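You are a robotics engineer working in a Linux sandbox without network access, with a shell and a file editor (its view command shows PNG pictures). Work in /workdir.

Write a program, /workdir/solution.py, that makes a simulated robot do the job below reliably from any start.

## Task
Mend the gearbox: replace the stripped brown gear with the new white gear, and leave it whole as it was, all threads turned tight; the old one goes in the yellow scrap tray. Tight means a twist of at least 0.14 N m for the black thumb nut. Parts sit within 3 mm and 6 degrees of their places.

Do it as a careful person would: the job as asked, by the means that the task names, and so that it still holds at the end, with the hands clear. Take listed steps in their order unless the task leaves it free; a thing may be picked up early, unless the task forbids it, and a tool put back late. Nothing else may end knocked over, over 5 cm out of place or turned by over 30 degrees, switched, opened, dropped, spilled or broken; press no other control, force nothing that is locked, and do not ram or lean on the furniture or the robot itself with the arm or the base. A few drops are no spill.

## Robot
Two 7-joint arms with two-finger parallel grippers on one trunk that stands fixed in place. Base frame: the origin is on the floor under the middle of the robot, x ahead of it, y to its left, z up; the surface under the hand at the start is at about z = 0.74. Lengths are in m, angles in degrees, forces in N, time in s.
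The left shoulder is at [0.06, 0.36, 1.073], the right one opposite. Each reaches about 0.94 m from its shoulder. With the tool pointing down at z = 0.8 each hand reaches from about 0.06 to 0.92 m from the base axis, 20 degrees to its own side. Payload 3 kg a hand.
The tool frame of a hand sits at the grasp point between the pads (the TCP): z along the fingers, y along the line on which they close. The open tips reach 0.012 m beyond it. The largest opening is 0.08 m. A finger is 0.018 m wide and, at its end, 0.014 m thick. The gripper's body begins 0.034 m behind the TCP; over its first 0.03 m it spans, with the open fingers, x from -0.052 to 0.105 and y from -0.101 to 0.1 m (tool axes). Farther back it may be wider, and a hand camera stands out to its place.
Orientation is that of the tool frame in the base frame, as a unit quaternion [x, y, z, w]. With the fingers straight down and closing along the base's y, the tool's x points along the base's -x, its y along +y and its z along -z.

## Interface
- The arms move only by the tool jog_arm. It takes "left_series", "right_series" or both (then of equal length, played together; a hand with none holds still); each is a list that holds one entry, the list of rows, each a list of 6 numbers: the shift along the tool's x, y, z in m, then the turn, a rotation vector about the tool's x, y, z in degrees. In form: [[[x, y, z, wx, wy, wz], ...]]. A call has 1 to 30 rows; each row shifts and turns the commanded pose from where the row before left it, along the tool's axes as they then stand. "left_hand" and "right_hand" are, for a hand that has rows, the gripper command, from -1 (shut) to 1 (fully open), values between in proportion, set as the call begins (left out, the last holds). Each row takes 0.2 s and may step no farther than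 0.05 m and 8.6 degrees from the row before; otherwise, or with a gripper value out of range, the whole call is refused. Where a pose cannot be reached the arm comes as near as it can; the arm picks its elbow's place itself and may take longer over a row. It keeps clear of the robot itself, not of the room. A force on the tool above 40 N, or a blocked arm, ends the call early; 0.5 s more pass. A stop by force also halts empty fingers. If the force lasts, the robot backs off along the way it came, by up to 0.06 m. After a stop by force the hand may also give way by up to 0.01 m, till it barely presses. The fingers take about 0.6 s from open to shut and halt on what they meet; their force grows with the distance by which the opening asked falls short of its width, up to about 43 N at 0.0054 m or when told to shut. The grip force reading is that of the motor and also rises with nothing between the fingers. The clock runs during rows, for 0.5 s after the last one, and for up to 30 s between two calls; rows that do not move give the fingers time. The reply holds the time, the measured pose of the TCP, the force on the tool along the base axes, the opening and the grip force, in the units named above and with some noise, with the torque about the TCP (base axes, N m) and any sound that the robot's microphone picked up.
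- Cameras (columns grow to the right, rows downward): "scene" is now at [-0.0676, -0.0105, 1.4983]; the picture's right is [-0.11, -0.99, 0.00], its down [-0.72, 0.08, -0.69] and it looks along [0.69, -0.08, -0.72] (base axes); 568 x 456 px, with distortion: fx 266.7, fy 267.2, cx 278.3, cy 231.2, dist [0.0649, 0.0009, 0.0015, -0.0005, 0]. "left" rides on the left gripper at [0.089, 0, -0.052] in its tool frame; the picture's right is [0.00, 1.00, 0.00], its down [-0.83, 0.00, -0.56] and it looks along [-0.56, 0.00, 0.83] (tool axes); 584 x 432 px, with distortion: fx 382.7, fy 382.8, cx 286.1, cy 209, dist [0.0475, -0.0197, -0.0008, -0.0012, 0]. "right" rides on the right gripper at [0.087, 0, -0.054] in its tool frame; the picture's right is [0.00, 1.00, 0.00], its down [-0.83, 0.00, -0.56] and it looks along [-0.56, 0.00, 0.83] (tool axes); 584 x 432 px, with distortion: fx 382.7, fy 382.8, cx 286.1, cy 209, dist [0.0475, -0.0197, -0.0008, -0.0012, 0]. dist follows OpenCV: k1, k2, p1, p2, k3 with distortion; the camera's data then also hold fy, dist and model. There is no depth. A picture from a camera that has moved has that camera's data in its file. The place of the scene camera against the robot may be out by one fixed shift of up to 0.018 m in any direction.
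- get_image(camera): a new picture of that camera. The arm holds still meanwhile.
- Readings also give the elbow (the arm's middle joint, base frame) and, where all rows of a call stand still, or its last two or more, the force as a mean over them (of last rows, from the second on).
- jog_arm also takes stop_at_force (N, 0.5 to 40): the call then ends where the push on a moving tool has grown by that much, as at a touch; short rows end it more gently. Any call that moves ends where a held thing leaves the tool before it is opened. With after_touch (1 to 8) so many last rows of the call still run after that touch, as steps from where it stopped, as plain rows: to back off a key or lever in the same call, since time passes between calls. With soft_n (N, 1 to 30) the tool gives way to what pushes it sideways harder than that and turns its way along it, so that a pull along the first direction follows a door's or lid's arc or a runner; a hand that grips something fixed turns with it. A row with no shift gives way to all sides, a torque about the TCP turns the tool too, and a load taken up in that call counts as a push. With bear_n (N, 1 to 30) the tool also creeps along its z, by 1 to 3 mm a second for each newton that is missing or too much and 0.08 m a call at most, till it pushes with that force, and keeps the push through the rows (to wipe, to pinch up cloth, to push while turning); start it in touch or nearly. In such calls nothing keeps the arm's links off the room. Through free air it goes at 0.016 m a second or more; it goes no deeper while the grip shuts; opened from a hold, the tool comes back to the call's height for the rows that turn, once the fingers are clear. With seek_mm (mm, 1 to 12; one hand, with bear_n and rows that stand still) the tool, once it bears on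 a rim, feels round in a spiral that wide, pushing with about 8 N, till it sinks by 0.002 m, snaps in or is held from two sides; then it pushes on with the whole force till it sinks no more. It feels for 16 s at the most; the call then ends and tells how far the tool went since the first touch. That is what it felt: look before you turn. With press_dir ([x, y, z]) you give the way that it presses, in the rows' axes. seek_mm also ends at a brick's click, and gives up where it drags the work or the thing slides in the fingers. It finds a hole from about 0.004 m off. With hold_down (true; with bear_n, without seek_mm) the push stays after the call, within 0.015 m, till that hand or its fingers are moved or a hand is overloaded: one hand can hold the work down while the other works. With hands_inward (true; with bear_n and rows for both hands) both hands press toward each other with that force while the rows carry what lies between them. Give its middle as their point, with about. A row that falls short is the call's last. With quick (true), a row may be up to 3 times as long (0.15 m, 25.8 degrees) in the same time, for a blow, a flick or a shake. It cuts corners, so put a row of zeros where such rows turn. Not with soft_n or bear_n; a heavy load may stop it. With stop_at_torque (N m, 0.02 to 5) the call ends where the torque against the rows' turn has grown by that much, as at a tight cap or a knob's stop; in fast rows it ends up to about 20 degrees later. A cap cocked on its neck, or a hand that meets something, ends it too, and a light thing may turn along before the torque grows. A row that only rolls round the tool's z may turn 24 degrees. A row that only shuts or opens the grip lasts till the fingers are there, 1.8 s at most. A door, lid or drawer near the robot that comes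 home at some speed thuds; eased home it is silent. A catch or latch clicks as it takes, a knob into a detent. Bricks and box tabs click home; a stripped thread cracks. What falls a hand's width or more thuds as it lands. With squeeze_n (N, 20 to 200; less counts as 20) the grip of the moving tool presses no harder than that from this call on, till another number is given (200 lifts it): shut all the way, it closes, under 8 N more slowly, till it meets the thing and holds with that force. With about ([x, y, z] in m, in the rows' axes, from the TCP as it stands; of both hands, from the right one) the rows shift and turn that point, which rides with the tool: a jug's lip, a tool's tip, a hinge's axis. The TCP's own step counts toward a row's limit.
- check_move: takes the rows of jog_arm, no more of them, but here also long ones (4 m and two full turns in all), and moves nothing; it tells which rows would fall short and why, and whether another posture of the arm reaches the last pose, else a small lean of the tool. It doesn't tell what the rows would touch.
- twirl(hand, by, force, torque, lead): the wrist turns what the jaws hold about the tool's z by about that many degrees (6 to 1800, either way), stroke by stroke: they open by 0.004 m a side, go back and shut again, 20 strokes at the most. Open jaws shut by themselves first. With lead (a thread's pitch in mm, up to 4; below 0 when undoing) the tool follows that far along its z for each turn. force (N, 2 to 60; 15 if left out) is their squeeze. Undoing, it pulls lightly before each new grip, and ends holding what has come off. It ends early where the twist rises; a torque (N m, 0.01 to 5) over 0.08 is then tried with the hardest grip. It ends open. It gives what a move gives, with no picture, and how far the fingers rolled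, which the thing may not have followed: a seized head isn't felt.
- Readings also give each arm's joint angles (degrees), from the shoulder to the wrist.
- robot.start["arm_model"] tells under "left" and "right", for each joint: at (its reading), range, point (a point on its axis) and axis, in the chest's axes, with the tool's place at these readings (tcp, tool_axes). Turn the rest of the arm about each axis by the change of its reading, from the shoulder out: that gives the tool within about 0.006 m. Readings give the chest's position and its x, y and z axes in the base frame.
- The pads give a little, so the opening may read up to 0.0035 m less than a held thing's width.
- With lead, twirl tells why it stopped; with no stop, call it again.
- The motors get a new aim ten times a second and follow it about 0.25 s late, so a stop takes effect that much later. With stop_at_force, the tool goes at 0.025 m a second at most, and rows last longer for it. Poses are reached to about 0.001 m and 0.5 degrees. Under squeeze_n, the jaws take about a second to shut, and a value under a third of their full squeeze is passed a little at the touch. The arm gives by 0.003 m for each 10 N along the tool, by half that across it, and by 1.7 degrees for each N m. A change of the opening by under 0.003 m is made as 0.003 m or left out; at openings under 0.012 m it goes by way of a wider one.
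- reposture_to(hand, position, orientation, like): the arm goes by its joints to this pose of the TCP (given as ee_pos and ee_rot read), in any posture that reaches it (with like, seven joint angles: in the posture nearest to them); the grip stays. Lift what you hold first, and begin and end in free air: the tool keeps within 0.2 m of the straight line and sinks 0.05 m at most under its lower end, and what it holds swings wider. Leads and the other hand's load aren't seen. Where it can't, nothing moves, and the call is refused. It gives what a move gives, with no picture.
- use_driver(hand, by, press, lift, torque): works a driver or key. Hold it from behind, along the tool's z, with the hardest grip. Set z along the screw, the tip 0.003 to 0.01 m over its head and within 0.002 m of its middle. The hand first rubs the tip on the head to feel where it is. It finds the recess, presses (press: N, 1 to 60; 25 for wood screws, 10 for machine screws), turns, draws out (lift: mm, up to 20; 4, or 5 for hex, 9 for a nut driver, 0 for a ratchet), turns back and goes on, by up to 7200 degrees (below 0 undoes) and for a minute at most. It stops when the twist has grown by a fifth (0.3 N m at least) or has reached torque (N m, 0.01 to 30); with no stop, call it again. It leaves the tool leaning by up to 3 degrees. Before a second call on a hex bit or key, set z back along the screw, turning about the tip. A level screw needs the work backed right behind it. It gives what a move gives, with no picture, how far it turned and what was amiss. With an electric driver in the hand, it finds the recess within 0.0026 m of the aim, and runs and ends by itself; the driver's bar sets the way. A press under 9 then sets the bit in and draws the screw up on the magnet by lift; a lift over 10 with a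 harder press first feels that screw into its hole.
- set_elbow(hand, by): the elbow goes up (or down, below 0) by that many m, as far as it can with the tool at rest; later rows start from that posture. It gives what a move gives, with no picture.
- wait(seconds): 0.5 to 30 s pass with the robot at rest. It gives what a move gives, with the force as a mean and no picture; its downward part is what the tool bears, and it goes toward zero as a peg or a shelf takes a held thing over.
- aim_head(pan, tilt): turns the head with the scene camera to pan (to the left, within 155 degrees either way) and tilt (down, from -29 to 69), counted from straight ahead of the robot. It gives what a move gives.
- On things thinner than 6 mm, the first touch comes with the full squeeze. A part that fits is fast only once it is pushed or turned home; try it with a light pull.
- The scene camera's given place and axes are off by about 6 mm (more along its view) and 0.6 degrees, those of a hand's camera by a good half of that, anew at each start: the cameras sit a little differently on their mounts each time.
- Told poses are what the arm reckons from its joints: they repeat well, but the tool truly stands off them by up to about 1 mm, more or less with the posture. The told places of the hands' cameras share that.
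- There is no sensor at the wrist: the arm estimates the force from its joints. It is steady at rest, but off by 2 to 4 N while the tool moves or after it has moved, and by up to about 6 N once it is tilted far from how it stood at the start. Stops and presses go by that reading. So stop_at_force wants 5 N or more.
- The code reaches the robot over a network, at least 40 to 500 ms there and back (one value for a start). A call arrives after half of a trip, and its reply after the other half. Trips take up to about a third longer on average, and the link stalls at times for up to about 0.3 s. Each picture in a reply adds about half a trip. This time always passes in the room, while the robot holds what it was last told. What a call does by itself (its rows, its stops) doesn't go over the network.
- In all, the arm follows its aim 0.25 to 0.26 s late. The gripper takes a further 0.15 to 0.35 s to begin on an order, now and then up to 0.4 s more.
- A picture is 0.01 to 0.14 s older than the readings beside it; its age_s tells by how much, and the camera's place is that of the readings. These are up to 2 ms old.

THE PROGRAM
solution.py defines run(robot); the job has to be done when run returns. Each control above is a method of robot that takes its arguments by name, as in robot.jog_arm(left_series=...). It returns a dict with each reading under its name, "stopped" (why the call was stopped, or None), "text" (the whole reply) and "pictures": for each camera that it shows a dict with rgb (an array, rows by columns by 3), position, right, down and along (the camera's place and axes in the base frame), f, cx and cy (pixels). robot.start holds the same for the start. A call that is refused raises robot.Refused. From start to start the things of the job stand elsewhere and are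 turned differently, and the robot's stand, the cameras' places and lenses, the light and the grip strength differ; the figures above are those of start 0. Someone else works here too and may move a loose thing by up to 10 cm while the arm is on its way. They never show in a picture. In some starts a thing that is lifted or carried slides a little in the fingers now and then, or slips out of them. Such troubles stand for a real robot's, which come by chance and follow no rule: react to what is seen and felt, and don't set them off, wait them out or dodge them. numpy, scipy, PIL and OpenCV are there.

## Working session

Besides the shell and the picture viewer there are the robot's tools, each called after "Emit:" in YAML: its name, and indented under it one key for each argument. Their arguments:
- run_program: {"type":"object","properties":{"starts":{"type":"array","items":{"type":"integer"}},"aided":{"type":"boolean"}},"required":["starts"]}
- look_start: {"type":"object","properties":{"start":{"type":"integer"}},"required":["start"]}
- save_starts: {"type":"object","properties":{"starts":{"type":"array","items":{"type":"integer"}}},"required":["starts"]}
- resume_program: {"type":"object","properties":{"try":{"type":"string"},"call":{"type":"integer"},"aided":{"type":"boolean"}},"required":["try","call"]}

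Start 0 reads:
time_s: 0.0
left_ee_pos: [0.5136, 0.24, 1.009]
left_ee_rot: [0.001, 1.0, 0.0, 0.0]
left_wrist_force: [0.0, 0.0, 0.0]
left_torque: [0.0, 0.0, 0.0]
left_width: 0.0799
left_grip_force: 0.0
left_joint angles: [9.7, -8.8, 5.1, 138.5, 1.0, 50.3, 14.0]
left_elbow: [0.0911, 0.3471, 1.3982]
right_ee_pos: [0.5378, -0.2161, 1.0086]
right_ee_rot: [0.0, 1.0, 0.0, 0.0]
right_wrist_force: [0.0, 0.0, 0.0]
right_torque: [0.0, 0.0, 0.0]
right_width: 0.0799
right_grip_force: 0.1
right_joint angles: [11.8, -3.9, 4.9, 133.0, 0.4, 50.9, 16.5]
right_elbow: [0.1181, -0.3409, 1.3939]
chest position: [0.0001, 0.0, 1.073]
chest axes: [[1.0, -0.0002, 0.0], [0.0002, 1.0, 0.0], [0.0, 0.0, 1.0]]
head pan, tilt: [-6.3, 46.1]
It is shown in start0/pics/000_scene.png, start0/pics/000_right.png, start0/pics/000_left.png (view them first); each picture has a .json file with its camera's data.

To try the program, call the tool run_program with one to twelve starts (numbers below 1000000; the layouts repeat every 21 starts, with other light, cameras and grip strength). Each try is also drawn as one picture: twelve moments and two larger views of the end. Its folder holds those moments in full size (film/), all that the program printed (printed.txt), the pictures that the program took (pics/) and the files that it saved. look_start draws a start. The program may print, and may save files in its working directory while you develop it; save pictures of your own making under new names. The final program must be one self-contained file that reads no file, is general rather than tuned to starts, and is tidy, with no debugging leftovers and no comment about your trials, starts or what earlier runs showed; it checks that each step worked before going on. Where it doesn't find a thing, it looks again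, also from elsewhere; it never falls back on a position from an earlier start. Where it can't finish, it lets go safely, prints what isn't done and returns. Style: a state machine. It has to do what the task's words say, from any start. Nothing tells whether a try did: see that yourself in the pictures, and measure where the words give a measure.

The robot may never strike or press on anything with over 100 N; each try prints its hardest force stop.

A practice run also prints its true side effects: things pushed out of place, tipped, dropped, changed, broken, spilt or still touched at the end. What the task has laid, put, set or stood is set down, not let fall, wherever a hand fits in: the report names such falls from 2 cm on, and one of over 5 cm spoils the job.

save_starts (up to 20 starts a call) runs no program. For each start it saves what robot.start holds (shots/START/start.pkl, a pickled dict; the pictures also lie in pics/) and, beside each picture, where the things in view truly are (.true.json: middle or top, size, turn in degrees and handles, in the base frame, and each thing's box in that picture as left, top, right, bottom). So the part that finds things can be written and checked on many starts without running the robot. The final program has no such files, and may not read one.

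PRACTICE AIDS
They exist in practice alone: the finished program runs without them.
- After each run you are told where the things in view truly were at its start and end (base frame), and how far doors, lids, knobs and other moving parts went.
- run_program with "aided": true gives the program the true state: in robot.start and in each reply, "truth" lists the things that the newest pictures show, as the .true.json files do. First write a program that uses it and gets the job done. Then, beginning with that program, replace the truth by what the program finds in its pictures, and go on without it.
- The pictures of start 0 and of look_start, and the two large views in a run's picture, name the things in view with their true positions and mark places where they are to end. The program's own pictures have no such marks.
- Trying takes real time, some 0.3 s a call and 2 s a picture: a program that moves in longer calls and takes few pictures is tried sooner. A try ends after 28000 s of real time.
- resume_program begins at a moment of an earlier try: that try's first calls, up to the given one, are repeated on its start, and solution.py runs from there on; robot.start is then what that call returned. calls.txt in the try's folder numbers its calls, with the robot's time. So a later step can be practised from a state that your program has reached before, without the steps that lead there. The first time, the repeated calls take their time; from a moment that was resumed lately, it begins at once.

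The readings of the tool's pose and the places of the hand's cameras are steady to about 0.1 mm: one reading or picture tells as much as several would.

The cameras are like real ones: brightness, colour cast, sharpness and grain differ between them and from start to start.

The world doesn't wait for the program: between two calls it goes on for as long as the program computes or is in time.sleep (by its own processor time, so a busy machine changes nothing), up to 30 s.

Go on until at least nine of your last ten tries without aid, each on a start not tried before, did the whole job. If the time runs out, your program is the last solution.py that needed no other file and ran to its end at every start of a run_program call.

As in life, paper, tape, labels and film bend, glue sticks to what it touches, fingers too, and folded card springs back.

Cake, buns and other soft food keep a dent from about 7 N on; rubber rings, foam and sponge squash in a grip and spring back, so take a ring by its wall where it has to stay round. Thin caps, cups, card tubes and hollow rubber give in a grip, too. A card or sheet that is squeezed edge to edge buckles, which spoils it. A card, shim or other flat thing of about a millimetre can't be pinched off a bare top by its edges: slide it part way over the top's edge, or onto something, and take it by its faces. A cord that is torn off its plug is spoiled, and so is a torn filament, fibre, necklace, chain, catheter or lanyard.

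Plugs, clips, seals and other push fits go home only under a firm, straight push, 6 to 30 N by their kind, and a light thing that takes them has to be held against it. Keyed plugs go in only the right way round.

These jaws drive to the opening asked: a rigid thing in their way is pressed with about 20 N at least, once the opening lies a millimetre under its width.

```bash
cd /workdir && ls -laR . | head -50 && for f in start0/pics/*.json; do echo $f; cat $f; echo; done; nproc; free -g; python3 -c "import cv2, scipy, numpy, sys; print(cv2.__version__, scipy.__version__, numpy.__version__, sys.version)"; pip list 2>/dev/null
```

```text
.:
total 16
drwxr-xr-x  4 agent agent 4096 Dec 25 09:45 .
drwxr-xr-x 22 root  root  4096 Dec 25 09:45 ..
drwxr-xr-x  2 agent agent 4096 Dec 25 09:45 pics
drwxr-xr-x  3 agent agent 4096 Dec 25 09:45 start0

./pics:
total 8
drwxr-xr-x 2 agent agent 4096 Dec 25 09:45 .
drwxr-xr-x 4 agent agent 4096 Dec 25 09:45 ..

./start0:
total 12
drwxr-xr-x 3 agent agent 4096 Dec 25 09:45 .
drwxr-xr-x 4 agent agent 4096 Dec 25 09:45 ..
drwxr-xr-x 2 agent agent 4096 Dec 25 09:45 pics

./start0/pics:
total 988
drwxr-xr-x 2 agent agent   4096 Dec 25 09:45 .
drwxr-xr-x 3 agent agent   4096 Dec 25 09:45 ..
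-rw-r--r-- 1 agent agent    276 Jan  1  1970 000_left.json
-rw-r--r-- 1 agent agent 301374 Jan  1  1970 000_left.png
-rw-r--r-- 1 agent agent    273 Jan  1  1970 000_right.json
-rw-r--r-- 1 agent agent 323250 Jan  1  1970 000_right.png
-rw-r--r-- 1 agent agent    278 Jan  1  1970 000_scene.json
-rw-r--r-- 1 agent agent 361696 Jan  1  1970 000_scene.png
start0/pics/000_left.json
{"position": [0.4251, 0.2399, 1.0614], "right": [0.0006, 1.0, 0.0003], "down": [0.8269, -0.0006, 0.5623], "along": [0.5623, -0.0001, -0.8269], "f": 382.7, "cx": 286.1, "cy": 209.0, "fy": 382.8, "dist": [0.0475, -0.0197, -0.0008, -0.0012, 0], "model": "radial", "age_s": 0.108}
start0/pics/000_right.json
{"position": [0.4517, -0.2164, 1.0621], "right": [-0.0011, 1.0, 0.0], "down": [0.8274, 0.0009, 0.5617], "along": [0.5617, 0.0006, -0.8274], "f": 382.7, "cx": 286.1, "cy": 209.0, "fy": 382.8, "dist": [0.0475, -0.0197, -0.0008, -0.0012, 0], "model": "radial", "age_s": 0.091}
start0/pics/000_scene.json
{"position": [-0.0676, -0.0105, 1.4983], "right": [-0.1092, -0.994, 0.0], "down": [-0.7163, 0.0787, -0.6933], "along": [0.6892, -0.0757, -0.7206], "f": 266.7, "cx": 278.3, "cy": 231.2, "fy": 267.2, "dist": [0.0649, 0.0009, 0.0015, -0.0005, 0], "model": "radial", "age_s": 0.107}
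2
               total        used        free      shared  buff/cache   available
Mem:               3           0           3           0           0           3
Swap:              0           0           0
4.12.0 1.16.1 2.3.5 3.13.15 (main, Aug  5 2026, 12:25:43) [GCC 15.3.0]
```

View /workdir/start0/pics/000_scene.png

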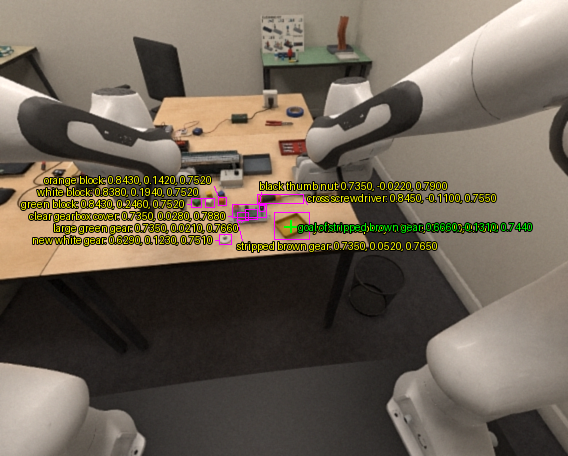

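View /workdir/start0/pics/000_right.png

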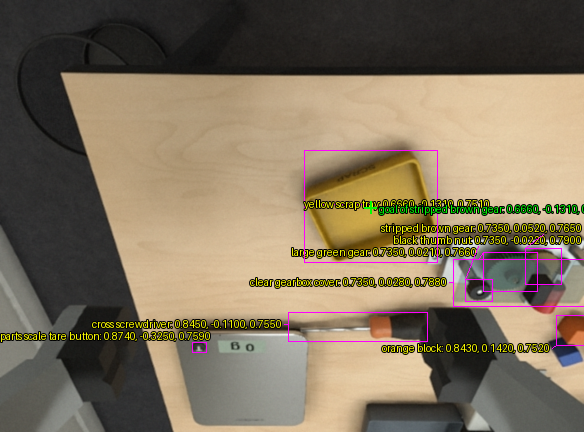

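View /workdir/start0/pics/000_left.png

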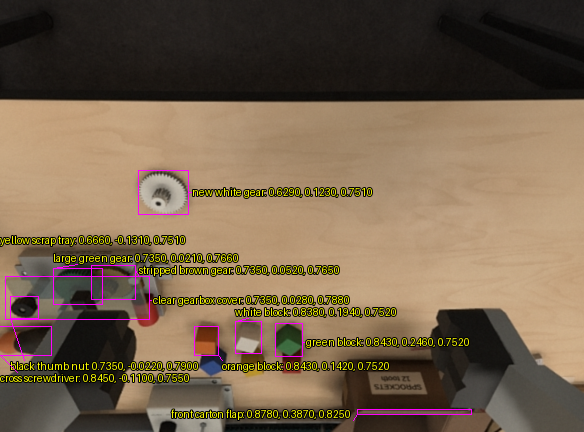

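Emit:
save_starts:
  starts: [0,1,2,3,4,5,6,7,8,9,10,11,12,13,14,15,16,17,18,19]

```text
shots/0: start.pkl, pics/000_scene.true.json, pics/000_right.true.json, pics/000_left.true.json
shots/1: start.pkl, pics/000_scene.true.json, pics/000_right.true.json, pics/000_left.true.json
shots/2: start.pkl, pics/000_scene.true.json, pics/000_right.true.json, pics/000_left.true.json
shots/3: start.pkl, pics/000_scene.true.json, pics/000_right.true.json, pics/000_left.true.json
shots/4: start.pkl, pics/000_scene.true.json, pics/000_right.true.json, pics/000_left.true.json
shots/5: start.pkl, pics/000_scene.true.json, pics/000_right.true.json, pics/000_left.true.json
shots/6: start.pkl, pics/000_scene.true.json, pics/000_right.true.json, pics/000_left.true.json
shots/7: start.pkl, pics/000_scene.true.json, pics/000_right.true.json, pics/000_left.true.json
shots/8: start.pkl, pics/000_scene.true.json, pics/000_right.true.json, pics/000_left.true.json
shots/9: start.pkl, pics/000_scene.true.json, pics/000_right.true.json, pics/000_left.true.json
shots/10: start.pkl, pics/000_scene.true.json, pics/000_right.true.json, pics/000_left.true.json
shots/11: start.pkl, pics/000_scene.true.json, pics/000_right.true.json, pics/000_left.true.json
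shots/12: start.pkl, pics/000_scene.true.json, pics/000_right.true.json, pics/000_left.true.json
shots/13: start.pkl, pics/000_scene.true.json, pics/000_right.true.json, pics/000_left.true.json
shots/14: start.pkl, pics/000_scene.true.json, pics/000_right.true.json, pics/000_left.true.json
shots/15: start.pkl, pics/000_scene.true.json, pics/000_right.true.json, pics/000_left.true.json
shots/16: start.pkl, pics/000_scene.true.json, pics/000_right.true.json, pics/000_left.true.json
shots/17: start.pkl, pics/000_scene.true.json, pics/000_right.true.json, pics/000_left.true.json
shots/18: start.pkl, pics/000_scene.true.json, pics/000_right.true.json, pics/000_left.true.json
shots/19: start.pkl, pics/000_scene.true.json, pics/000_right.true.json, pics/000_left.true.json
```

Emit:
look_start:
  start: 1

```text
time_s: 0.0
left_ee_pos: [0.4932, 0.2828, 1.0269]
left_ee_rot: [0.0, 1.0, 0.0, 0.0]
left_wrist_force: [0.0, 0.0, 0.0]
left_torque: [0.0, 0.0, 0.0]
left_width: 0.08
left_grip_force: 0.0
left_joint angles: [3.9, -15.5, 6.1, 142.4, 2.1, 53.0, 8.5]
left_elbow: [0.054, 0.3519, 1.3991]
right_ee_pos: [0.5473, -0.1358, 1.0442]
right_ee_rot: [0.001, 1.0, 0.0, 0.0]
right_wrist_force: [0.0, 0.0, 0.0]
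right_torque: [0.0, 0.0, 0.0]
right_width: 0.08
right_grip_force: 0.1
right_joint angles: [20.7, -0.3, 4.0, 123.0, 0.1, 57.3, 24.7]
right_elbow: [0.1339, -0.3259, 1.389]
chest position: [0.0001, -0.0, 1.073]
chest axes: [[1.0, -0.0002, 0.0], [0.0002, 1.0, 0.0], [0.0, 0.0, 1.0]]
head pan, tilt: [4.1, 36.9]
pictures: runs/002_start1/pics/000_scene.png, runs/002_start1/pics/000_right.png, runs/002_start1/pics/000_left.png
```

Emit:
save_starts:
  starts: [20,21,22,23,24,25,26,27,28,29,30,31,32,33,34,35,36,37,38,39]

```text
shots/20: start.pkl, pics/000_scene.true.json, pics/000_right.true.json, pics/000_left.true.json
shots/21: start.pkl, pics/000_scene.true.json, pics/000_right.true.json, pics/000_left.true.json
shots/22: start.pkl, pics/000_scene.true.json, pics/000_right.true.json, pics/000_left.true.json
shots/23: start.pkl, pics/000_scene.true.json, pics/000_right.true.json, pics/000_left.true.json
shots/24: start.pkl, pics/000_scene.true.json, pics/000_right.true.json, pics/000_left.true.json
shots/25: start.pkl, pics/000_scene.true.json, pics/000_right.true.json, pics/000_left.true.json
shots/26: start.pkl, pics/000_scene.true.json, pics/000_right.true.json, pics/000_left.true.json
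shots/27: start.pkl, pics/000_scene.true.json, pics/000_right.true.json, pics/000_left.true.json
shots/28: start.pkl, pics/000_scene.true.json, pics/000_right.true.json, pics/000_left.true.json
shots/29: start.pkl, pics/000_scene.true.json, pics/000_right.true.json, pics/000_left.true.json
shots/30: start.pkl, pics/000_scene.true.json, pics/000_right.true.json, pics/000_left.true.json
shots/31: start.pkl, pics/000_scene.true.json, pics/000_right.true.json, pics/000_left.true.json
shots/32: start.pkl, pics/000_scene.true.json, pics/000_right.true.json, pics/000_left.true.json
shots/33: start.pkl, pics/000_scene.true.json, pics/000_right.true.json, pics/000_left.true.json
shots/34: start.pkl, pics/000_scene.true.json, pics/000_right.true.json, pics/000_left.true.json
shots/35: start.pkl, pics/000_scene.true.json, pics/000_right.true.json, pics/000_left.true.json
shots/36: start.pkl, pics/000_scene.true.json, pics/000_right.true.json, pics/000_left.true.json
shots/37: start.pkl, pics/000_scene.true.json, pics/000_right.true.json, pics/000_left.true.json
shots/38: start.pkl, pics/000_scene.true.json, pics/000_right.true.json, pics/000_left.true.json
shots/39: start.pkl, pics/000_scene.true.json, pics/000_right.true.json, pics/000_left.true.json
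```

```bash
cd /workdir && ls shots/0 shots/0/pics; for c in scene right left; do cat shots/0/pics/000_$c.true.json; echo; echo; done; python3 -c "
import pickle
d=pickle.load(open('shots/0/start.pkl','rb'))
for k,v in d.items():
    if k!='pictures': print(k, repr(v)[:3000])
print({k:(v if k!='rgb' else v.shape) for k,v in d['pictures']['left'].items()})
"
```

```text
shots/0:
pics
start.pkl

shots/0/pics:
000_left.json
000_left.png
000_left.true.json
000_right.json
000_right.png
000_right.true.json
000_scene.json
000_scene.png
000_scene.true.json
{"time_s": 0.0, "things": [{"name": "new white gear", "centre": [0.629, 0.123, 0.751], "size": [0.043, 0.043, 0.022], "yaw": -67.0, "tilt": 0, "foot_top_z": [0.74, 0.763], "box": [219, 234, 231, 244]}, {"name": "large green gear", "centre": [0.735, 0.021, 0.766], "size": [0.047, 0.047, 0.023], "yaw": -90.0, "tilt": 0, "foot_top_z": [0.754, 0.777], "box": [245, 209, 257, 219]}, {"name": "clear gearbox cover", "centre": [0.735, 0.028, 0.788], "size": [0.129, 0.056, 0.021], "yaw": -90.0, "tilt": 0, "foot_top_z": [0.778, 0.799], "box": [232, 204, 266, 217]}, {"name": "black thumb nut", "centre": [0.735, -0.022, 0.79], "size": [0.021, 0.021, 0.014], "yaw": -90.0, "tilt": 0, "foot_top_z": [0.783, 0.797], "box": [259, 205, 264, 211]}, {"name": "stripped brown gear", "centre": [0.735, 0.052, 0.765], "size": [0.043, 0.043, 0.022], "yaw": -90.0, "tilt": 0, "foot_top_z": [0.754, 0.777], "box": [237, 212, 248, 220]}, {"name": "scrap", "top": [0.666, -0.131, 0.744], "size": [0.104, 0.084], "yaw": -66.0}, {"name": "yellow scrap tray", "centre": [0.666, -0.131, 0.751], "size": [0.11, 0.09, 0.022], "yaw": -66.0, "tilt": 0, "foot_top_z": [0.74, 0.762], "box": [274, 212, 309, 239]}, {"name": "cross screwdriver", "centre": [0.845, -0.11, 0.755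], "size": [0.204, 0.034, 0.031], "yaw": -82.0, "tilt": 0, "foot_top_z": [0.74, 0.771], "handles": [[0.837, -0.054, 0.755]], "box": [257, 194, 303, 203]}, {"name": "white block", "centre": [0.838, 0.194, 0.752], "size": [0.025, 0.025, 0.025], "yaw": -22.0, "tilt": 0, "foot_top_z": [0.74, 0.765], "box": [205, 198, 214, 207]}, {"name": "green block", "centre": [0.843, 0.246, 0.752], "size": [0.025, 0.025, 0.025], "yaw": -39.0, "tilt": 0, "foot_top_z": [0.74, 0.765], "box": [191, 198, 201, 207]}, {"name": "orange block", "centre": [0.843, 0.142, 0.752], "size": [0.025, 0.025, 0.025], "yaw": -5.0, "tilt": 0, "foot_top_z": [0.74, 0.765], "box": [218, 197, 226, 205]}, {"name": "parts scale tare button", "centre": [0.874, -0.325, 0.759], "handles": [[0.874, -0.325, 0.761]], "moves": "slides", "axis": [0.0, 0.0, -1.0], "now": -0.0, "shut_open": [0.0, 0.002]}, {"name": "front carton flap", "centre": [0.878, 0.387, 0.825], "handles": [[0.859, 0.387, 0.835]], "moves": "turns", "axis": [0.0, 1.0, 0.0], "pivot": [0.902, 0.387, 0.815], "now": 25.0, "shut_open": [180.0, 0.0]}]}

{"time_s": 0.0, "things": [{"name": "new white gear", "centre": [0.629, 0.123, 0.751], "size": [0.043, 0.043, 0.022], "yaw": -67.0, "tilt": 0, "foot_top_z": [0.74, 0.763]}, {"name": "large green gear", "centre": [0.735, 0.021, 0.766], "size": [0.047, 0.047, 0.023], "yaw": -90.0, "tilt": 0, "foot_top_z": [0.754, 0.777], "box": [483, 252, 537, 291]}, {"name": "clear gearbox cover", "centre": [0.735, 0.028, 0.788], "size": [0.129, 0.056, 0.021], "yaw": -90.0, "tilt": 0, "foot_top_z": [0.778, 0.799], "box": [453, 259, 587, 306]}, {"name": "black thumb nut", "centre": [0.735, -0.022, 0.79], "size": [0.021, 0.021, 0.014], "yaw": -90.0, "tilt": 0, "foot_top_z": [0.783, 0.797], "box": [465, 279, 492, 301]}, {"name": "stripped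 brown gear", "centre": [0.735, 0.052, 0.765], "size": [0.043, 0.043, 0.022], "yaw": -90.0, "tilt": 0, "foot_top_z": [0.754, 0.777], "box": [525, 248, 561, 284]}, {"name": "scrap", "top": [0.666, -0.131, 0.744], "size": [0.104, 0.084], "yaw": -66.0}, {"name": "yellow scrap tray", "centre": [0.666, -0.131, 0.751], "size": [0.11, 0.09, 0.022], "yaw": -66.0, "tilt": 0, "foot_top_z": [0.74, 0.762], "box": [304, 150, 437, 262]}, {"name": "cross screwdriver", "centre": [0.845, -0.11, 0.755], "size": [0.204, 0.034, 0.031], "yaw": -82.0, "tilt": 0, "foot_top_z": [0.74, 0.771], "handles": [[0.837, -0.054, 0.755]], "box": [288, 312, 427, 341]}, {"name": "white block", "centre": [0.838, 0.194, 0.752], "size": [0.025, 0.025, 0.025], "yaw": -22.0, "tilt": 0, "foot_top_z": [0.74, 0.765]}, {"name": "green block", "centre": [0.843, 0.246, 0.752], "size": [0.025, 0.025, 0.025], "yaw": -39.0, "tilt": 0, "foot_top_z": [0.74, 0.765]}, {"name": "orange block", "centre": [0.843, 0.142, 0.752], "size": [0.025, 0.025, 0.025], "yaw": -5.0, "tilt": 0, "foot_top_z": [0.74, 0.765], "box": [556, 315, 588, 345]}, {"name": "parts scale tare button", "centre": [0.874, -0.325, 0.759], "handles": [[0.874, -0.325, 0.761]], "moves": "slides", "axis": [0.0, 0.0, -1.0], "now": -0.0, "shut_open": [0.0, 0.002], "box": [192, 342, 206, 352]}, {"name": "front carton flap", "centre": [0.878, 0.387, 0.825], "handles": [[0.859, 0.387, 0.835]], "moves": "turns", "axis": [0.0, 1.0, 0.0], "pivot": [0.902, 0.387, 0.815], "now": 25.0, "shut_open": [180.0, 0.0]}]}

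{"time_s": 0.0, "things": [{"name": "new white gear", "centre": [0.629, 0.123, 0.751], "size": [0.043, 0.043, 0.022], "yaw": -67.0, "tilt": 0, "foot_top_z": [0.74, 0.763], "box": [138, 170, 188, 214]}, {"name": "large green gear", "centre": [0.735, 0.021, 0.766], "size": [0.047, 0.047, 0.023], "yaw": -90.0, "tilt": 0, "foot_top_z": [0.754, 0.777], "box": [53, 268, 102, 304]}, {"name": "clear gearbox cover", "centre": [0.735, 0.028, 0.788], "size": [0.129, 0.056, 0.021], "yaw": -90.0, "tilt": 0, "foot_top_z": [0.778, 0.799], "box": [5, 276, 149, 319]}, {"name": "black thumb nut", "centre": [0.735, -0.022, 0.79], "size": [0.021, 0.021, 0.014], "yaw": -90.0, "tilt": 0, "foot_top_z": [0.783, 0.797], "box": [10, 296, 38, 318]}, {"name": "stripped brown gear", "centre": [0.735, 0.052, 0.765], "size": [0.043, 0.043, 0.022], "yaw": -90.0, "tilt": 0, "foot_top_z": [0.754, 0.777], "box": [91, 265, 135, 299]}, {"name": "scrap", "top": [0.666, -0.131, 0.744], "size": [0.104, 0.084], "yaw": -66.0}, {"name": "yellow scrap tray", "centre": [0.666, -0.131, 0.751], "size": [0.11, 0.09, 0.022], "yaw": -66.0, "tilt": 0, "foot_top_z": [0.74, 0.762], "box": [-16, 230, -11, 245]}, {"name": "cross screwdriver", "centre": [0.845, -0.11, 0.755], "size": [0.204, 0.034, 0.031], "yaw": -82.0, "tilt": 0, "foot_top_z": [0.74, 0.771], "handles": [[0.837, -0.054, 0.755]], "box": [-17, 326, 51, 355]}, {"name": "white block", "centre": [0.838, 0.194, 0.752], "size": [0.025, 0.025, 0.025], "yaw": -22.0, "tilt": 0, "foot_top_z": [0.74, 0.765], "box": [235, 321, 261, 353]}, {"name": "green block", "centre": [0.843, 0.246, 0.752], "size": [0.025, 0.025, 0.025], "yaw": -39.0, "tilt": 0, "foot_top_z": [0.74, 0.765], "box": [275, 323, 302, 356]}, {"name": "orange block", "centre": [0.843, 0.142, 0.752], "size":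 [0.025, 0.025, 0.025], "yaw": -5.0, "tilt": 0, "foot_top_z": [0.74, 0.765], "box": [194, 326, 218, 355]}, {"name": "parts scale tare button", "centre": [0.874, -0.325, 0.759], "handles": [[0.874, -0.325, 0.761]], "moves": "slides", "axis": [0.0, 0.0, -1.0], "now": -0.0, "shut_open": [0.0, 0.002]}, {"name": "front carton flap", "centre": [0.878, 0.387, 0.825], "handles": [[0.859, 0.387, 0.835]], "moves": "turns", "axis": [0.0, 1.0, 0.0], "pivot": [0.902, 0.387, 0.815], "now": 25.0, "shut_open": [180.0, 0.0], "box": [357, 409, 471, 414]}]}

stopped None
text 'time_s: 0.0\nleft_ee_pos: [0.5136, 0.24, 1.009]\nleft_ee_rot: [0.001, 1.0, 0.0, 0.0]\nleft_wrist_force: [0.0, 0.0, 0.0]\nleft_torque: [0.0, 0.0, 0.0]\nleft_width: 0.0799\nleft_grip_force: 0.0\nleft_joint angles: [9.7, -8.8, 5.1, 138.5, 1.0, 50.3, 14.0]\nleft_elbow: [0.0911, 0.3471, 1.3982]\nright_ee_pos: [0.5378, -0.2161, 1.0086]\nright_ee_rot: [0.0, 1.0, 0.0, 0.0]\nright_wrist_force: [0.0, 0.0, 0.0]\nright_torque: [0.0, 0.0, 0.0]\nright_width: 0.0799\nright_grip_force: 0.1\nright_joint angles: [11.8, -3.9, 4.9, 133.0, 0.4, 50.9, 16.5]\nright_elbow: [0.1181, -0.3409, 1.3939]\nchest position: [0.0001, 0.0, 1.073]\nchest axes: [[1.0, -0.0002, 0.0], [0.0002, 1.0, 0.0], [0.0, 0.0, 1.0]]\nhead pan, tilt: [-6.3, 46.1]'
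time_s 0.0
left_ee_pos [0.5136, 0.24, 1.009]
left_ee_rot [0.001, 1.0, 0.0, 0.0]
left_wrist_force [0.0, 0.0, 0.0]
left_torque [0.0, 0.0, 0.0]
left_width 0.0799
left_grip_force 0.0
left_joint angles [9.7, -8.8, 5.1, 138.5, 1.0, 50.3, 14.0]
left_elbow [0.0911, 0.3471, 1.3982]
right_ee_pos [0.5378, -0.2161, 1.0086]
right_ee_rot [0.0, 1.0, 0.0, 0.0]
right_wrist_force [0.0, 0.0, 0.0]
right_torque [0.0, 0.0, 0.0]
right_width 0.0799
right_grip_force 0.1
right_joint angles [11.8, -3.9, 4.9, 133.0, 0.4, 50.9, 16.5]
right_elbow [0.1181, -0.3409, 1.3939]
chest position [0.0001, 0.0, 1.073]
chest axes [[1.0, -0.0002, 0.0], [0.0002, 1.0, 0.0], [0.0, 0.0, 1.0]]
head pan, tilt [-6.3, 46.1]
arm_model {'left': {'at': [9.67, -8.84, 5.09, 138.54, 1.01, 50.25, 13.99], 'range': [[-164.0, 164.0], [-99.0, 99.0], [-164.0, 164.0], [6.0, 174.0], [-164.0, 164.0], [-33.0, 179.0], [-209.0, 119.0]], 'point': [[0.06, 0.36, 0.0], [0.06, 0.36, 0.0], [0.0121, 0.3682, 0.3122], [0.091, 0.3473, 0.3249], [0.4282, 0.2614, 0.1428], [0.4282, 0.2614, 0.1428], [0.5136, 0.24, 0.0359]], 'axis': [[0.0, 0.0, -1.0], [0.168, 0.9858, 0.0], [0.1515, -0.0258, -0.9881], [0.2538, 0.9672, 0.0136], [-0.746, 0.1867, 0.6392], [0.2429, 0.9701, 0.0001], [-0.0002, -0.0001, 1.0]], 'slides': [False, False, False, False, False, False, False], 'tcp': [0.5136, 0.24, -0.0641], 'tool_axes': [[-1.0, 0.0012, -0.0002], [0.0012, 1.0, 0.0001], [0.0002, 0.0001, -1.0]]}, 'right': {'at': [11.81, -3.86, 4.93, 132.95, 0.43, 50.9, 16.45], 'range': [[-164.0, 164.0], [-99.0, 99.0], [-164.0, 164.0], [6.0, 174.0], [-164.0, 164.0], [-33.0, 179.0], [-209.0, 119.0]], 'point': [[0.06, -0.36, 0.0], [0.06, -0.36, 0.0], [0.0392, -0.3644, 0.3153], [0.118, -0.3406, 0.3208], [0.4535, -0.2409, 0.1426], [0.4535, -0.2409, 0.1426], [0.5379, -0.2159, 0.0356]], 'axis':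 [[0.0, 0.0, 1.0], [-0.2047, 0.9788, 0.0], [-0.0659, -0.0138, 0.9977], [-0.2879, 0.9577, -0.0058], [0.7442, 0.2199, -0.6307], [-0.2834, 0.959, 0.0], [-0.0001, 0.0, -1.0]], 'slides': [False, False, False, False, False, False, False], 'tcp': [0.5379, -0.2159, -0.0644], 'tool_axes': [[-1.0, -0.0002, 0.0001], [-0.0002, 1.0, 0.0], [-0.0001, 0.0, -1.0]]}}
{'position': array([0.4251, 0.2399, 1.0614]), 'right': array([6.e-04, 1.e+00, 3.e-04]), 'down': array([ 8.269e-01, -6.000e-04,  5.623e-01]), 'along': array([ 5.623e-01, -1.000e-04, -8.269e-01]), 'f': 382.7, 'cx': 286.1, 'cy': 209.0, 'fy': 382.8, 'dist': array([ 0.0475, -0.0197, -0.0008, -0.0012,  0.    ]), 'model': 'radial', 'age_s': 0.108, 'rgb': (432, 584, 3)}
```

```bash
cd /workdir && cat > /tmp/summ.py <<'E'
import json,pickle
for s in range(40):
    T={}
    for c in ['scene','left','right']:
        for t in json.load(open(f'shots/{s}/pics/000_{c}.true.json'))['things']:
            T[t['name']]=t
    d=pickle.load(open(f'shots/{s}/start.pkl','rb'))
    print(s, d['left_ee_pos'], d['right_ee_pos'], d['head pan, tilt'], d['chest position'])
    for n,t in T.items():
        if any(k in n for k in ['gear','nut','tray']):
            print('    ',n,t.get('centre'),t.get('size'),t.get('yaw'),t.get('foot_top_z'))
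    print('     others:',[n for n in T if not any(k in n for k in ['gear','nut','tray'])])
E
python3 /tmp/summ.py | head -200
```

```text
0 [0.5136, 0.24, 1.009] [0.5378, -0.2161, 1.0086] [-6.3, 46.1] [0.0001, 0.0, 1.073]
     new white gear [0.629, 0.123, 0.751] [0.043, 0.043, 0.022] -67.0 [0.74, 0.763]
     large green gear [0.735, 0.021, 0.766] [0.047, 0.047, 0.023] -90.0 [0.754, 0.777]
     clear gearbox cover [0.735, 0.028, 0.788] [0.129, 0.056, 0.021] -90.0 [0.778, 0.799]
     black thumb nut [0.735, -0.022, 0.79] [0.021, 0.021, 0.014] -90.0 [0.783, 0.797]
     stripped brown gear [0.735, 0.052, 0.765] [0.043, 0.043, 0.022] -90.0 [0.754, 0.777]
     yellow scrap tray [0.666, -0.131, 0.751] [0.11, 0.09, 0.022] -66.0 [0.74, 0.762]
     others: ['scrap', 'cross screwdriver', 'white block', 'green block', 'orange block', 'parts scale tare button', 'front carton flap']
1 [0.4932, 0.2828, 1.0269] [0.5473, -0.1358, 1.0442] [4.1, 36.9] [0.0001, -0.0, 1.073]
     new white gear [0.674, 0.087, 0.751] [0.043, 0.043, 0.022] 99.0 [0.74, 0.763]
     large green gear [0.785, 0.071, 0.766] [0.047, 0.047, 0.023] -90.0 [0.754, 0.777]
     clear gearbox cover [0.785, 0.078, 0.788] [0.129, 0.056, 0.021] -90.0 [0.778, 0.799]
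     black thumb nut [0.785, 0.028, 0.79] [0.021, 0.021, 0.014] -90.0 [0.783, 0.797]
     stripped brown gear [0.785, 0.102, 0.765] [0.043, 0.043, 0.022] -90.0 [0.754, 0.777]
     yellow scrap tray [0.753, -0.12, 0.751] [0.11, 0.09, 0.022] -60.0 [0.74, 0.762]
     others: ['scrap']
2 [0.5361, 0.187, 1.0166] [0.5762, -0.3342, 1.1009] [1.4, 43.2] [-0.0001, 0.0002, 1.0729]
     new white gear [0.711, 0.146, 0.751] [0.043, 0.043, 0.022] -177.0 [0.74, 0.763]
     large green gear [0.735, -0.029, 0.766] [0.047, 0.047, 0.023] -90.0 [0.754, 0.777]
     clear gearbox cover [0.735, -0.022, 0.788] [0.129, 0.056, 0.021] -90.0 [0.778, 0.799]
     black thumb nut [0.735, -0.072, 0.79] [0.021, 0.021, 0.014] -90.0 [0.783, 0.797]
     stripped brown gear [0.735, 0.002, 0.765] [0.043, 0.043, 0.022] -90.0 [0.754, 0.777]
     yellow scrap tray [0.664, -0.164, 0.751] [0.11, 0.09, 0.022] -90.0 [0.74, 0.762]
     others: ['scrap', 'white block', 'green block', 'orange block', 'front carton flap', 'red block', 'yellow block', 'blue block']
3 [0.4812, 0.2115, 1.0095] [0.5049, -0.2044, 1.0198] [0.9, 44.2] [-0.0001, 0.0, 1.073]
     new white gear [0.611, 0.022, 0.751] [0.043, 0.043, 0.022] 83.0 [0.74, 0.763]
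     large green gear [0.685, 0.071, 0.766] [0.047, 0.047, 0.023] -90.0 [0.754, 0.777]
     clear gearbox cover [0.685, 0.078, 0.788] [0.129, 0.056, 0.021] -90.0 [0.778, 0.799]
     black thumb nut [0.685, 0.028, 0.79] [0.021, 0.021, 0.014] -90.0 [0.783, 0.797]
     stripped brown gear [0.685, 0.102, 0.765] [0.043, 0.043, 0.022] -90.0 [0.754, 0.777]
     yellow scrap tray [0.64, -0.097, 0.751] [0.11, 0.09, 0.022] -80.0 [0.74, 0.762]
     others: ['scrap', 'white block', 'orange block', 'green block', 'parts scale tare button', 'cross screwdriver', 'blue block', 'yellow block', 'red block']
4 [0.6162, 0.2721, 1.0268] [0.4844, -0.1796, 1.0289] [-3.4, 45.4] [-0.0, 0.0, 1.073]
     new white gear [0.728, -0.134, 0.751] [0.043, 0.043, 0.022] 80.0 [0.74, 0.763]
     large green gear [0.735, 0.021, 0.766] [0.047, 0.047, 0.023] -90.0 [0.754, 0.777]
     clear gearbox cover [0.735, 0.028, 0.788] [0.129, 0.056, 0.021] -90.0 [0.778, 0.799]
     black thumb nut [0.735, -0.022, 0.79] [0.021, 0.021, 0.014] -90.0 [0.783, 0.797]
     stripped brown gear [0.735, 0.052, 0.765] [0.043, 0.043, 0.022] -90.0 [0.754, 0.777]
     yellow scrap tray [0.626, 0.052, 0.751] [0.11, 0.09, 0.022] -131.0 [0.74, 0.762]
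     others: ['scrap', 'front carton flap', 'green block', 'white block', 'orange block', 'red block', 'right carton flap', 'yellow block', 'blue block', 'sixth signal lead']
5 [0.5542, 0.274, 1.0879] [0.5813, -0.2552, 1.084] [-2.3, 45.0] [-0.0001, -0.0, 1.0729]
     new white gear [0.577, 0.015, 0.751] [0.043, 0.043, 0.022] 48.0 [0.74, 0.763]
     large green gear [0.685, 0.071, 0.766] [0.047, 0.047, 0.023] -90.0 [0.754, 0.777]
     clear gearbox cover [0.685, 0.078, 0.788] [0.129, 0.056, 0.021] -90.0 [0.778, 0.799]
     black thumb nut [0.685, 0.028, 0.79] [0.021, 0.021, 0.014] -90.0 [0.783, 0.797]
     stripped brown gear [0.685, 0.102, 0.765] [0.043, 0.043, 0.022] -90.0 [0.754, 0.777]
     yellow scrap tray [0.575, -0.096, 0.751] [0.11, 0.09, 0.022] -90.0 [0.74, 0.762]
     others: ['scrap', 'parts scale tare button', 'white block', 'green block', 'front carton flap', 'orange block', 'red block', 'yellow block', 'right carton flap', 'cross screwdriver']
6 [0.6177, 0.1846, 1.0885] [0.4781, -0.2671, 1.0247] [-2.6, 45.5] [-0.0, 0.0001, 1.0732]
     new white gear [0.557, 0.082, 0.751] [0.043, 0.043, 0.022] -173.0 [0.74, 0.763]
     large green gear [0.685, -0.029, 0.766] [0.047, 0.047, 0.023] -90.0 [0.754, 0.777]
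     clear gearbox cover [0.685, -0.022, 0.788] [0.129, 0.056, 0.021] -90.0 [0.778, 0.799]
     black thumb nut [0.685, -0.072, 0.79] [0.021, 0.021, 0.014] -90.0 [0.783, 0.797]
     stripped brown gear [0.685, 0.002, 0.765] [0.043, 0.043, 0.022] -90.0 [0.754, 0.777]
     yellow scrap tray [0.575, -0.199, 0.751] [0.11, 0.09, 0.022] -84.0 [0.74, 0.762]
     others: ['scrap', 'front carton flap', 'white block', 'green block', 'orange block', 'right carton flap', 'red block', 'yellow block', 'blue block', 'cross screwdriver']
7 [0.5963, 0.1716, 1.103] [0.5692, -0.361, 1.0475] [-4.0, 45.8] [0.0002, 0.0001, 1.0729]
     new white gear [0.643, 0.11, 0.751] [0.043, 0.043, 0.022] -12.0 [0.74, 0.763]
     large green gear [0.685, -0.079, 0.766] [0.047, 0.047, 0.023] -90.0 [0.754, 0.777]
     clear gearbox cover [0.685, -0.072, 0.788] [0.129, 0.056, 0.021] -90.0 [0.778, 0.799]
     black thumb nut [0.685, -0.122, 0.79] [0.021, 0.021, 0.014] -90.0 [0.783, 0.797]
     stripped brown gear [0.685, -0.048, 0.765] [0.043, 0.043, 0.022] -90.0 [0.754, 0.777]
     yellow scrap tray [0.577, -0.054, 0.751] [0.11, 0.09, 0.022] -157.0 [0.74, 0.762]
     others: ['scrap', 'front carton flap', 'parts scale tare button', 'green block', 'cross screwdriver', 'white block', 'right carton flap', 'orange block', 'red block', 'yellow block']
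8 [0.5871, 0.258, 1.0029] [0.5993, -0.1912, 1.0946] [-2.5, 45.9] [0.0001, 0.0, 1.0729]
     new white gear [0.604, 0.192, 0.751] [0.043, 0.043, 0.022] 132.0 [0.74, 0.763]
     large green gear [0.685, 0.021, 0.766] [0.047, 0.047, 0.023] -90.0 [0.754, 0.777]
     clear gearbox cover [0.685, 0.028, 0.788] [0.129, 0.056, 0.021] -90.0 [0.778, 0.799]
     black thumb nut [0.685, -0.022, 0.79] [0.021, 0.021, 0.014] -90.0 [0.783, 0.797]
     stripped brown gear [0.685, 0.052, 0.765] [0.043, 0.043, 0.022] -90.0 [0.754, 0.777]
     yellow scrap tray [0.683, -0.157, 0.751] [0.11, 0.09, 0.022] 174.0 [0.74, 0.762]
     others: ['scrap', 'green block', 'front carton flap', 'white block', 'orange block', 'red block', 'yellow block', 'right carton flap', 'blue block', 'cross screwdriver']
9 [0.5106, 0.1549, 1.0611] [0.4729, -0.2717, 1.0774] [-10.9, 44.4] [0.0, -0.0, 1.0729]
     new white gear [0.67, 0.067, 0.751] [0.043, 0.043, 0.022] 10.0 [0.74, 0.763]
     large green gear [0.735, -0.079, 0.766] [0.047, 0.047, 0.023] -90.0 [0.754, 0.777]
     clear gearbox cover [0.735, -0.072, 0.788] [0.129, 0.056, 0.021] -90.0 [0.778, 0.799]
     black thumb nut [0.735, -0.122, 0.79] [0.021, 0.021, 0.014] -90.0 [0.783, 0.797]
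     stripped brown gear [0.735, -0.048, 0.765] [0.043, 0.043, 0.022] -90.0 [0.754, 0.777]
     yellow scrap tray [0.655, -0.306, 0.751] [0.11, 0.09, 0.022] -64.0 [0.74, 0.762]
     others: ['scrap']
10 [0.454, 0.2426, 1.1073] [0.6072, -0.2447, 1.0127] [-2.7, 45.3] [0.0001, -0.0001, 1.073]
     new white gear [0.592, 0.201, 0.751] [0.043, 0.043, 0.022] -4.0 [0.74, 0.763]
     large green gear [0.735, 0.071, 0.766] [0.047, 0.047, 0.023] -90.0 [0.754, 0.777]
     clear gearbox cover [0.735, 0.078, 0.788] [0.129, 0.056, 0.021] -90.0 [0.778, 0.799]
     black thumb nut [0.735, 0.028, 0.79] [0.021, 0.021, 0.014] -90.0 [0.783, 0.797]
     stripped brown gear [0.735, 0.102, 0.765] [0.043, 0.043, 0.022] -90.0 [0.754, 0.777]
     yellow scrap tray [0.71, -0.081, 0.751] [0.11, 0.09, 0.022] -123.0 [0.74, 0.762]
     others: ['scrap', 'parts scale tare button', 'cross screwdriver', 'parts scale']
11 [0.5836, 0.2436, 1.0003] [0.6452, -0.2394, 1.0662] [-0.2, 43.5] [0.0, 0.0001, 1.073]
     new white gear [0.63, 0.034, 0.751] [0.043, 0.043, 0.022] 157.0 [0.74, 0.763]
     large green gear [0.735, 0.071, 0.766] [0.047, 0.047, 0.023] -90.0 [0.754, 0.777]
     clear gearbox cover [0.735, 0.078, 0.788] [0.129, 0.056, 0.021] -90.0 [0.778, 0.799]
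     black thumb nut [0.735, 0.028, 0.79] [0.021, 0.021, 0.014] -90.0 [0.783, 0.797]
     stripped brown gear [0.735, 0.102, 0.765] [0.043, 0.043, 0.022] -90.0 [0.754, 0.777]
     yellow scrap tray [0.631, -0.133, 0.751] [0.11, 0.09, 0.022] -95.0 [0.74, 0.762]
     others: ['scrap', 'white block', 'orange block', 'green block', 'parts scale tare button', 'blue block', 'front carton flap', 'yellow block', 'red block', 'cross screwdriver']
12 [0.5062, 0.1744, 1.0193] [0.6265, -0.1914, 1.0712] [2.1, 42.7] [0.0001, -0.0001, 1.0731]
     new white gear [0.798, 0.16, 0.751] [0.043, 0.043, 0.022] -97.0 [0.74, 0.763]
     large green gear [0.785, 0.021, 0.766] [0.047, 0.047, 0.023] -90.0 [0.754, 0.777]
     clear gearbox cover [0.785, 0.028, 0.788] [0.129, 0.056, 0.021] -90.0 [0.778, 0.799]
     black thumb nut [0.785, -0.022, 0.79] [0.021, 0.021, 0.014] -90.0 [0.783, 0.797]
     stripped brown gear [0.785, 0.052, 0.765] [0.043, 0.043, 0.022] -90.0 [0.754, 0.777]
     yellow scrap tray [0.733, -0.127, 0.751] [0.11, 0.09, 0.022] -60.0 [0.74, 0.762]
     others: ['scrap', 'cross screwdriver']
13 [0.6219, 0.2202, 1.0841] [0.4952, -0.2188, 1.0873] [-0.7, 46.2] [-0.0001, -0.0, 1.073]
     new white gear [0.551, 0.067, 0.751] [0.043, 0.043, 0.022] 32.0 [0.74, 0.763]
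     large green gear [0.685, 0.021, 0.766] [0.047, 0.047, 0.023] -90.0 [0.754, 0.777]
     clear gearbox cover [0.685, 0.028, 0.788] [0.129, 0.056, 0.021] -90.0 [0.778, 0.799]
     black thumb nut [0.685, -0.022, 0.79] [0.021, 0.021, 0.014] -90.0 [0.783, 0.797]
     stripped brown gear [0.685, 0.052, 0.765] [0.043, 0.043, 0.022] -90.0 [0.754, 0.777]
     yellow scrap tray [0.661, -0.192, 0.751] [0.11, 0.09, 0.022] -74.0 [0.74, 0.762]
     others: ['scrap', 'front carton flap', 'white block', 'green block', 'orange block', 'right carton flap', 'red block', 'yellow block', 'blue block', 'belt toggle switch']
14 [0.4977, 0.2422, 1.0129] [0.5321, -0.2861, 1.0674] [3.7, 49.8] [-0.0001, 0.0, 1.073]
     new white gear [0.629, 0.177, 0.751] [0.043, 0.043, 0.022] -16.0 [0.74, 0.763]
     large green gear [0.735, -0.029, 0.766] [0.047, 0.047, 0.023] -90.0 [0.754, 0.777]
     clear gearbox cover [0.735, -0.022, 0.788] [0.129, 0.056, 0.021] -90.0 [0.778, 0.799]
     black thumb nut [0.735, -0.072, 0.79] [0.021, 0.021, 0.014] -90.0 [0.783, 0.797]
     stripped brown gear [0.735, 0.002, 0.765] [0.043, 0.043, 0.022] -90.0 [0.754, 0.777]
     yellow scrap tray [0.622, -0.039, 0.751] [0.11, 0.09, 0.022] 71.0 [0.74, 0.762]
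     others: ['scrap', 'front carton flap', 'green block', 'white block']
15 [0.5013, 0.3844, 1.0811] [0.4085, -0.0412, 1.0943] [15.3, 43.2] [0.0, -0.0, 1.073]
     new white gear [0.785, 0.364, 0.751] [0.043, 0.043, 0.022] 5.0 [0.74, 0.763]
     large green gear [0.785, 0.121, 0.766] [0.047, 0.047, 0.023] -90.0 [0.754, 0.777]
     clear gearbox cover [0.785, 0.128, 0.788] [0.129, 0.056, 0.021] -90.0 [0.778, 0.799]
     black thumb nut [0.785, 0.078, 0.79] [0.021, 0.021, 0.014] -90.0 [0.783, 0.797]
     stripped brown gear [0.785, 0.152, 0.765] [0.043, 0.043, 0.022] -90.0 [0.754, 0.777]
     yellow scrap tray [0.664, 0.176, 0.751] [0.11, 0.09, 0.022] -21.0 [0.74, 0.762]
     others: ['scrap']
16 [0.5027, 0.1989, 1.0029] [0.4885, -0.2152, 1.0932] [-1.6, 41.6] [-0.0, 0.0001, 1.0729]
     new white gear [0.747, 0.125, 0.751] [0.043, 0.043, 0.022] 160.0 [0.74, 0.763]
     large green gear [0.785, 0.021, 0.766] [0.047, 0.047, 0.023] -90.0 [0.754, 0.777]
     clear gearbox cover [0.785, 0.028, 0.788] [0.129, 0.056, 0.021] -90.0 [0.778, 0.799]
     black thumb nut [0.785, -0.022, 0.79] [0.021, 0.021, 0.014] -90.0 [0.783, 0.797]
     stripped brown gear [0.785, 0.052, 0.765] [0.043, 0.043, 0.022] -90.0 [0.754, 0.777]
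     yellow scrap tray [0.77, -0.217, 0.751] [0.11, 0.09, 0.022] -121.0 [0.74, 0.762]
     others: ['scrap']
17 [0.5089, 0.3911, 1.0264] [0.6099, -0.1875, 1.0992] [6.5, 49.5] [-0.0001, 0.0001, 1.0729]
     new white gear [0.656, 0.252, 0.751] [0.043, 0.043, 0.022] 50.0 [0.74, 0.763]
     large green gear [0.735, 0.121, 0.766] [0.047, 0.047, 0.023] -90.0 [0.754, 0.777]
     clear gearbox cover [0.735, 0.128, 0.788] [0.129, 0.056, 0.021] -90.0 [0.778, 0.799]
     black thumb nut [0.735, 0.078, 0.79] [0.021, 0.021, 0.014] -90.0 [0.783, 0.797]
     stripped brown gear [0.735, 0.152, 0.765] [0.043, 0.043, 0.022] -90.0 [0.754, 0.777]
     yellow scrap tray [0.65, -0.045, 0.751] [0.11, 0.09, 0.022] -113.0 [0.74, 0.762]
     others: ['scrap', 'front carton flap', 'parts scale tare button', 'green block', 'white block']
18 [0.5465, 0.2082, 1.041] [0.549, -0.2589, 1.0544] [-10.7, 31.0] [0.0, 0.0001, 1.073]
     new white gear [0.709, 0.138, 0.751] [0.043, 0.043, 0.022] 21.0 [0.74, 0.763]
     large green gear [0.735, -0.079, 0.766] [0.047, 0.047, 0.023] -90.0 [0.754, 0.777]
     clear gearbox cover [0.735, -0.072, 0.788] [0.129, 0.056, 0.021] -90.0 [0.778, 0.799]
     black thumb nut [0.735, -0.122, 0.79] [0.021, 0.021, 0.014] -90.0 [0.783, 0.797]
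     stripped brown gear [0.735, -0.048, 0.765] [0.043, 0.043, 0.022] -90.0 [0.754, 0.777]
     yellow scrap tray [0.659, -0.241, 0.751] [0.11, 0.09, 0.022] -66.0 [0.74, 0.762]
     others: ['scrap', 'front carton flap', 'green block', 'white block', 'cross screwdriver', 'orange block', 'red block']
19 [0.6207, 0.3125, 1.1015] [0.6176, -0.2432, 1.0151] [-0.1, 42.6] [0.0, 0.0001, 1.0732]
     new white gear [0.685, -0.129, 0.751] [0.043, 0.043, 0.022] 173.0 [0.74, 0.763]
     large green gear [0.735, 0.021, 0.766] [0.047, 0.047, 0.023] -90.0 [0.754, 0.777]
     clear gearbox cover [0.735, 0.028, 0.788] [0.129, 0.056, 0.021] -90.0 [0.778, 0.799]
     black thumb nut [0.735, -0.022, 0.79] [0.021, 0.021, 0.014] -90.0 [0.783, 0.797]
     stripped brown gear [0.735, 0.052, 0.765] [0.043, 0.043, 0.022] -90.0 [0.754, 0.777]
     yellow scrap tray [0.71, 0.189, 0.751] [0.11, 0.09, 0.022] -79.0 [0.74, 0.762]
     others: ['scrap', 'parts scale tare button', 'cross screwdriver', 'front carton flap', 'green block', 'white block', 'right carton flap', 'parts scale', 'red block', 'orange block']
20 [0.4679, 0.2147, 1.0248] [0.6076, -0.1678, 1.0544] [4.5, 33.4] [-0.0002, -0.0001, 1.0731]
     new white gear [0.76, 0.24, 0.751] [0.043, 0.043, 0.022] 66.0 [0.74, 0.763]
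     large green gear [0.735, 0.021, 0.766] [0.047, 0.047, 0.023] -90.0 [0.754, 0.777]
     clear gearbox cover [0.735, 0.028, 0.788] [0.129, 0.056, 0.021] -90.0 [0.778, 0.799]
     black thumb nut [0.735, -0.022, 0.79] [0.021, 0.021, 0.014] -90.0 [0.783, 0.797]
     stripped brown gear [0.735, 0.052, 0.765] [0.043, 0.043, 0.022] -90.0 [0.754, 0.777]
     yellow scrap tray [0.675, -0.168, 0.751] [0.11, 0.09, 0.022] -126.0 [0.74, 0.762]
     others: ['scrap', 'cross screwdriver', 'parts scale tare button']
21 [0.5057, 0.2437, 1.008] [0.5255, -0.2628, 1.0532] [-6.2, 44.9] [0.0001, 0.0001, 1.0729]
     new white gear [0.629, 0.123, 0.751] [0.043, 0.043, 0.022] -67.0 [0.74, 0.763]
     large green gear [0.735, 0.021, 0.766] [0.047, 0.047, 0.023] -90.0 [0.754, 0.777]
     clear gearbox cover [0.735, 0.028, 0.788] [0.129, 0.056, 0.021] -90.0 [0.778, 0.799]
     black thumb nut [0.735, -0.022, 0.79] [0.021, 0.021, 0.014] -90.0 [0.783, 0.797]
     stripped brown gear [0.735, 0.052, 0.765] [0.043, 0.043, 0.022] -90.0 [0.754, 0.777]
     yellow scrap tray [0.667, -0.131, 0.751] [0.11, 0.09, 0.022] -66.0 [0.74, 0.762]
     others: ['scrap', 'white block', 'green block', 'orange block', 'front carton flap']
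22 [0.5108, 0.2867, 1.1007] [0.6035, -0.2422, 1.0872] [-0.2, 43.7] [-0.0001, 0.0001, 1.073]
     new white gear [0.674, 0.087, 0.751] [0.043, 0.043, 0.022] 99.0 [0.74, 0.763]
     large green gear [0.785, 0.071, 0.766] [0.047, 0.047, 0.023] -90.0 [0.754, 0.777]
     clear gearbox cover [0.785, 0.078, 0.788] [0.129, 0.056, 0.021] -90.0 [0.778, 0.799]
     black thumb nut [0.785, 0.028, 0.79] [0.021, 0.021, 0.014] -90.0 [0.783, 0.797]
     stripped brown gear [0.785, 0.102, 0.765] [0.043, 0.043, 0.022] -90.0 [0.754, 0.777]
     yellow scrap tray [0.753, -0.12, 0.751] [0.11, 0.09, 0.022] -60.0 [0.74, 0.762]
     others: ['scrap']
23 [0.6578, 0.2304, 1.0045] [0.4835, -0.2185, 1.0308] [-5.9, 44.1] [0.0001, 0.0001, 1.073]
     new white gear [0.711, 0.146, 0.751] [0.043, 0.043, 0.022] -177.0 [0.74, 0.763]
     large green gear [0.735, -0.029, 0.766] [0.047, 0.047, 0.023] -90.0 [0.754, 0.777]
     clear gearbox cover [0.735, -0.022, 0.788] [0.129, 0.056, 0.021] -90.0 [0.778, 0.799]
     black thumb nut [0.735, -0.072, 0.79] [0.021, 0.021, 0.014] -90.0 [0.783, 0.797]
     stripped brown gear [0.735, 0.002, 0.765] [0.043, 0.043, 0.022] -90.0 [0.754, 0.777]
     yellow scrap tray [0.664, -0.164, 0.751] [0.11, 0.09, 0.022] -90.0 [0.74, 0.762]
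     others: ['scrap', 'front carton flap', 'green block', 'white block', 'red block', 'orange block', 'right carton flap', 'yellow block', 'blue block', 'small carton']
24 [0.5563, 0.2836, 1.0548] [0.5272, -0.2345, 1.0763] [-7.9, 47.7] [-0.0001, -0.0, 1.073]
     new white gear [0.611, 0.022, 0.751] [0.043, 0.043, 0.022] 83.0 [0.74, 0.763]
     large green gear [0.685, 0.071, 0.766] [0.047, 0.047, 0.023] -90.0 [0.754, 0.777]
     clear gearbox cover [0.685, 0.078, 0.788] [0.129, 0.056, 0.021] -90.0 [0.778, 0.799]
     black thumb nut [0.685, 0.028, 0.79] [0.021, 0.021, 0.014] -90.0 [0.783, 0.797]
     stripped brown gear [0.685, 0.102, 0.765] [0.043, 0.043, 0.022] -90.0 [0.754, 0.777]
     yellow scrap tray [0.64, -0.097, 0.751] [0.11, 0.09, 0.022] -80.0 [0.74, 0.762]
     others: ['scrap', 'white block', 'green block', 'front carton flap', 'orange block', 'red block', 'yellow block', 'right carton flap', 'blue block', 'parts scale tare button']
```

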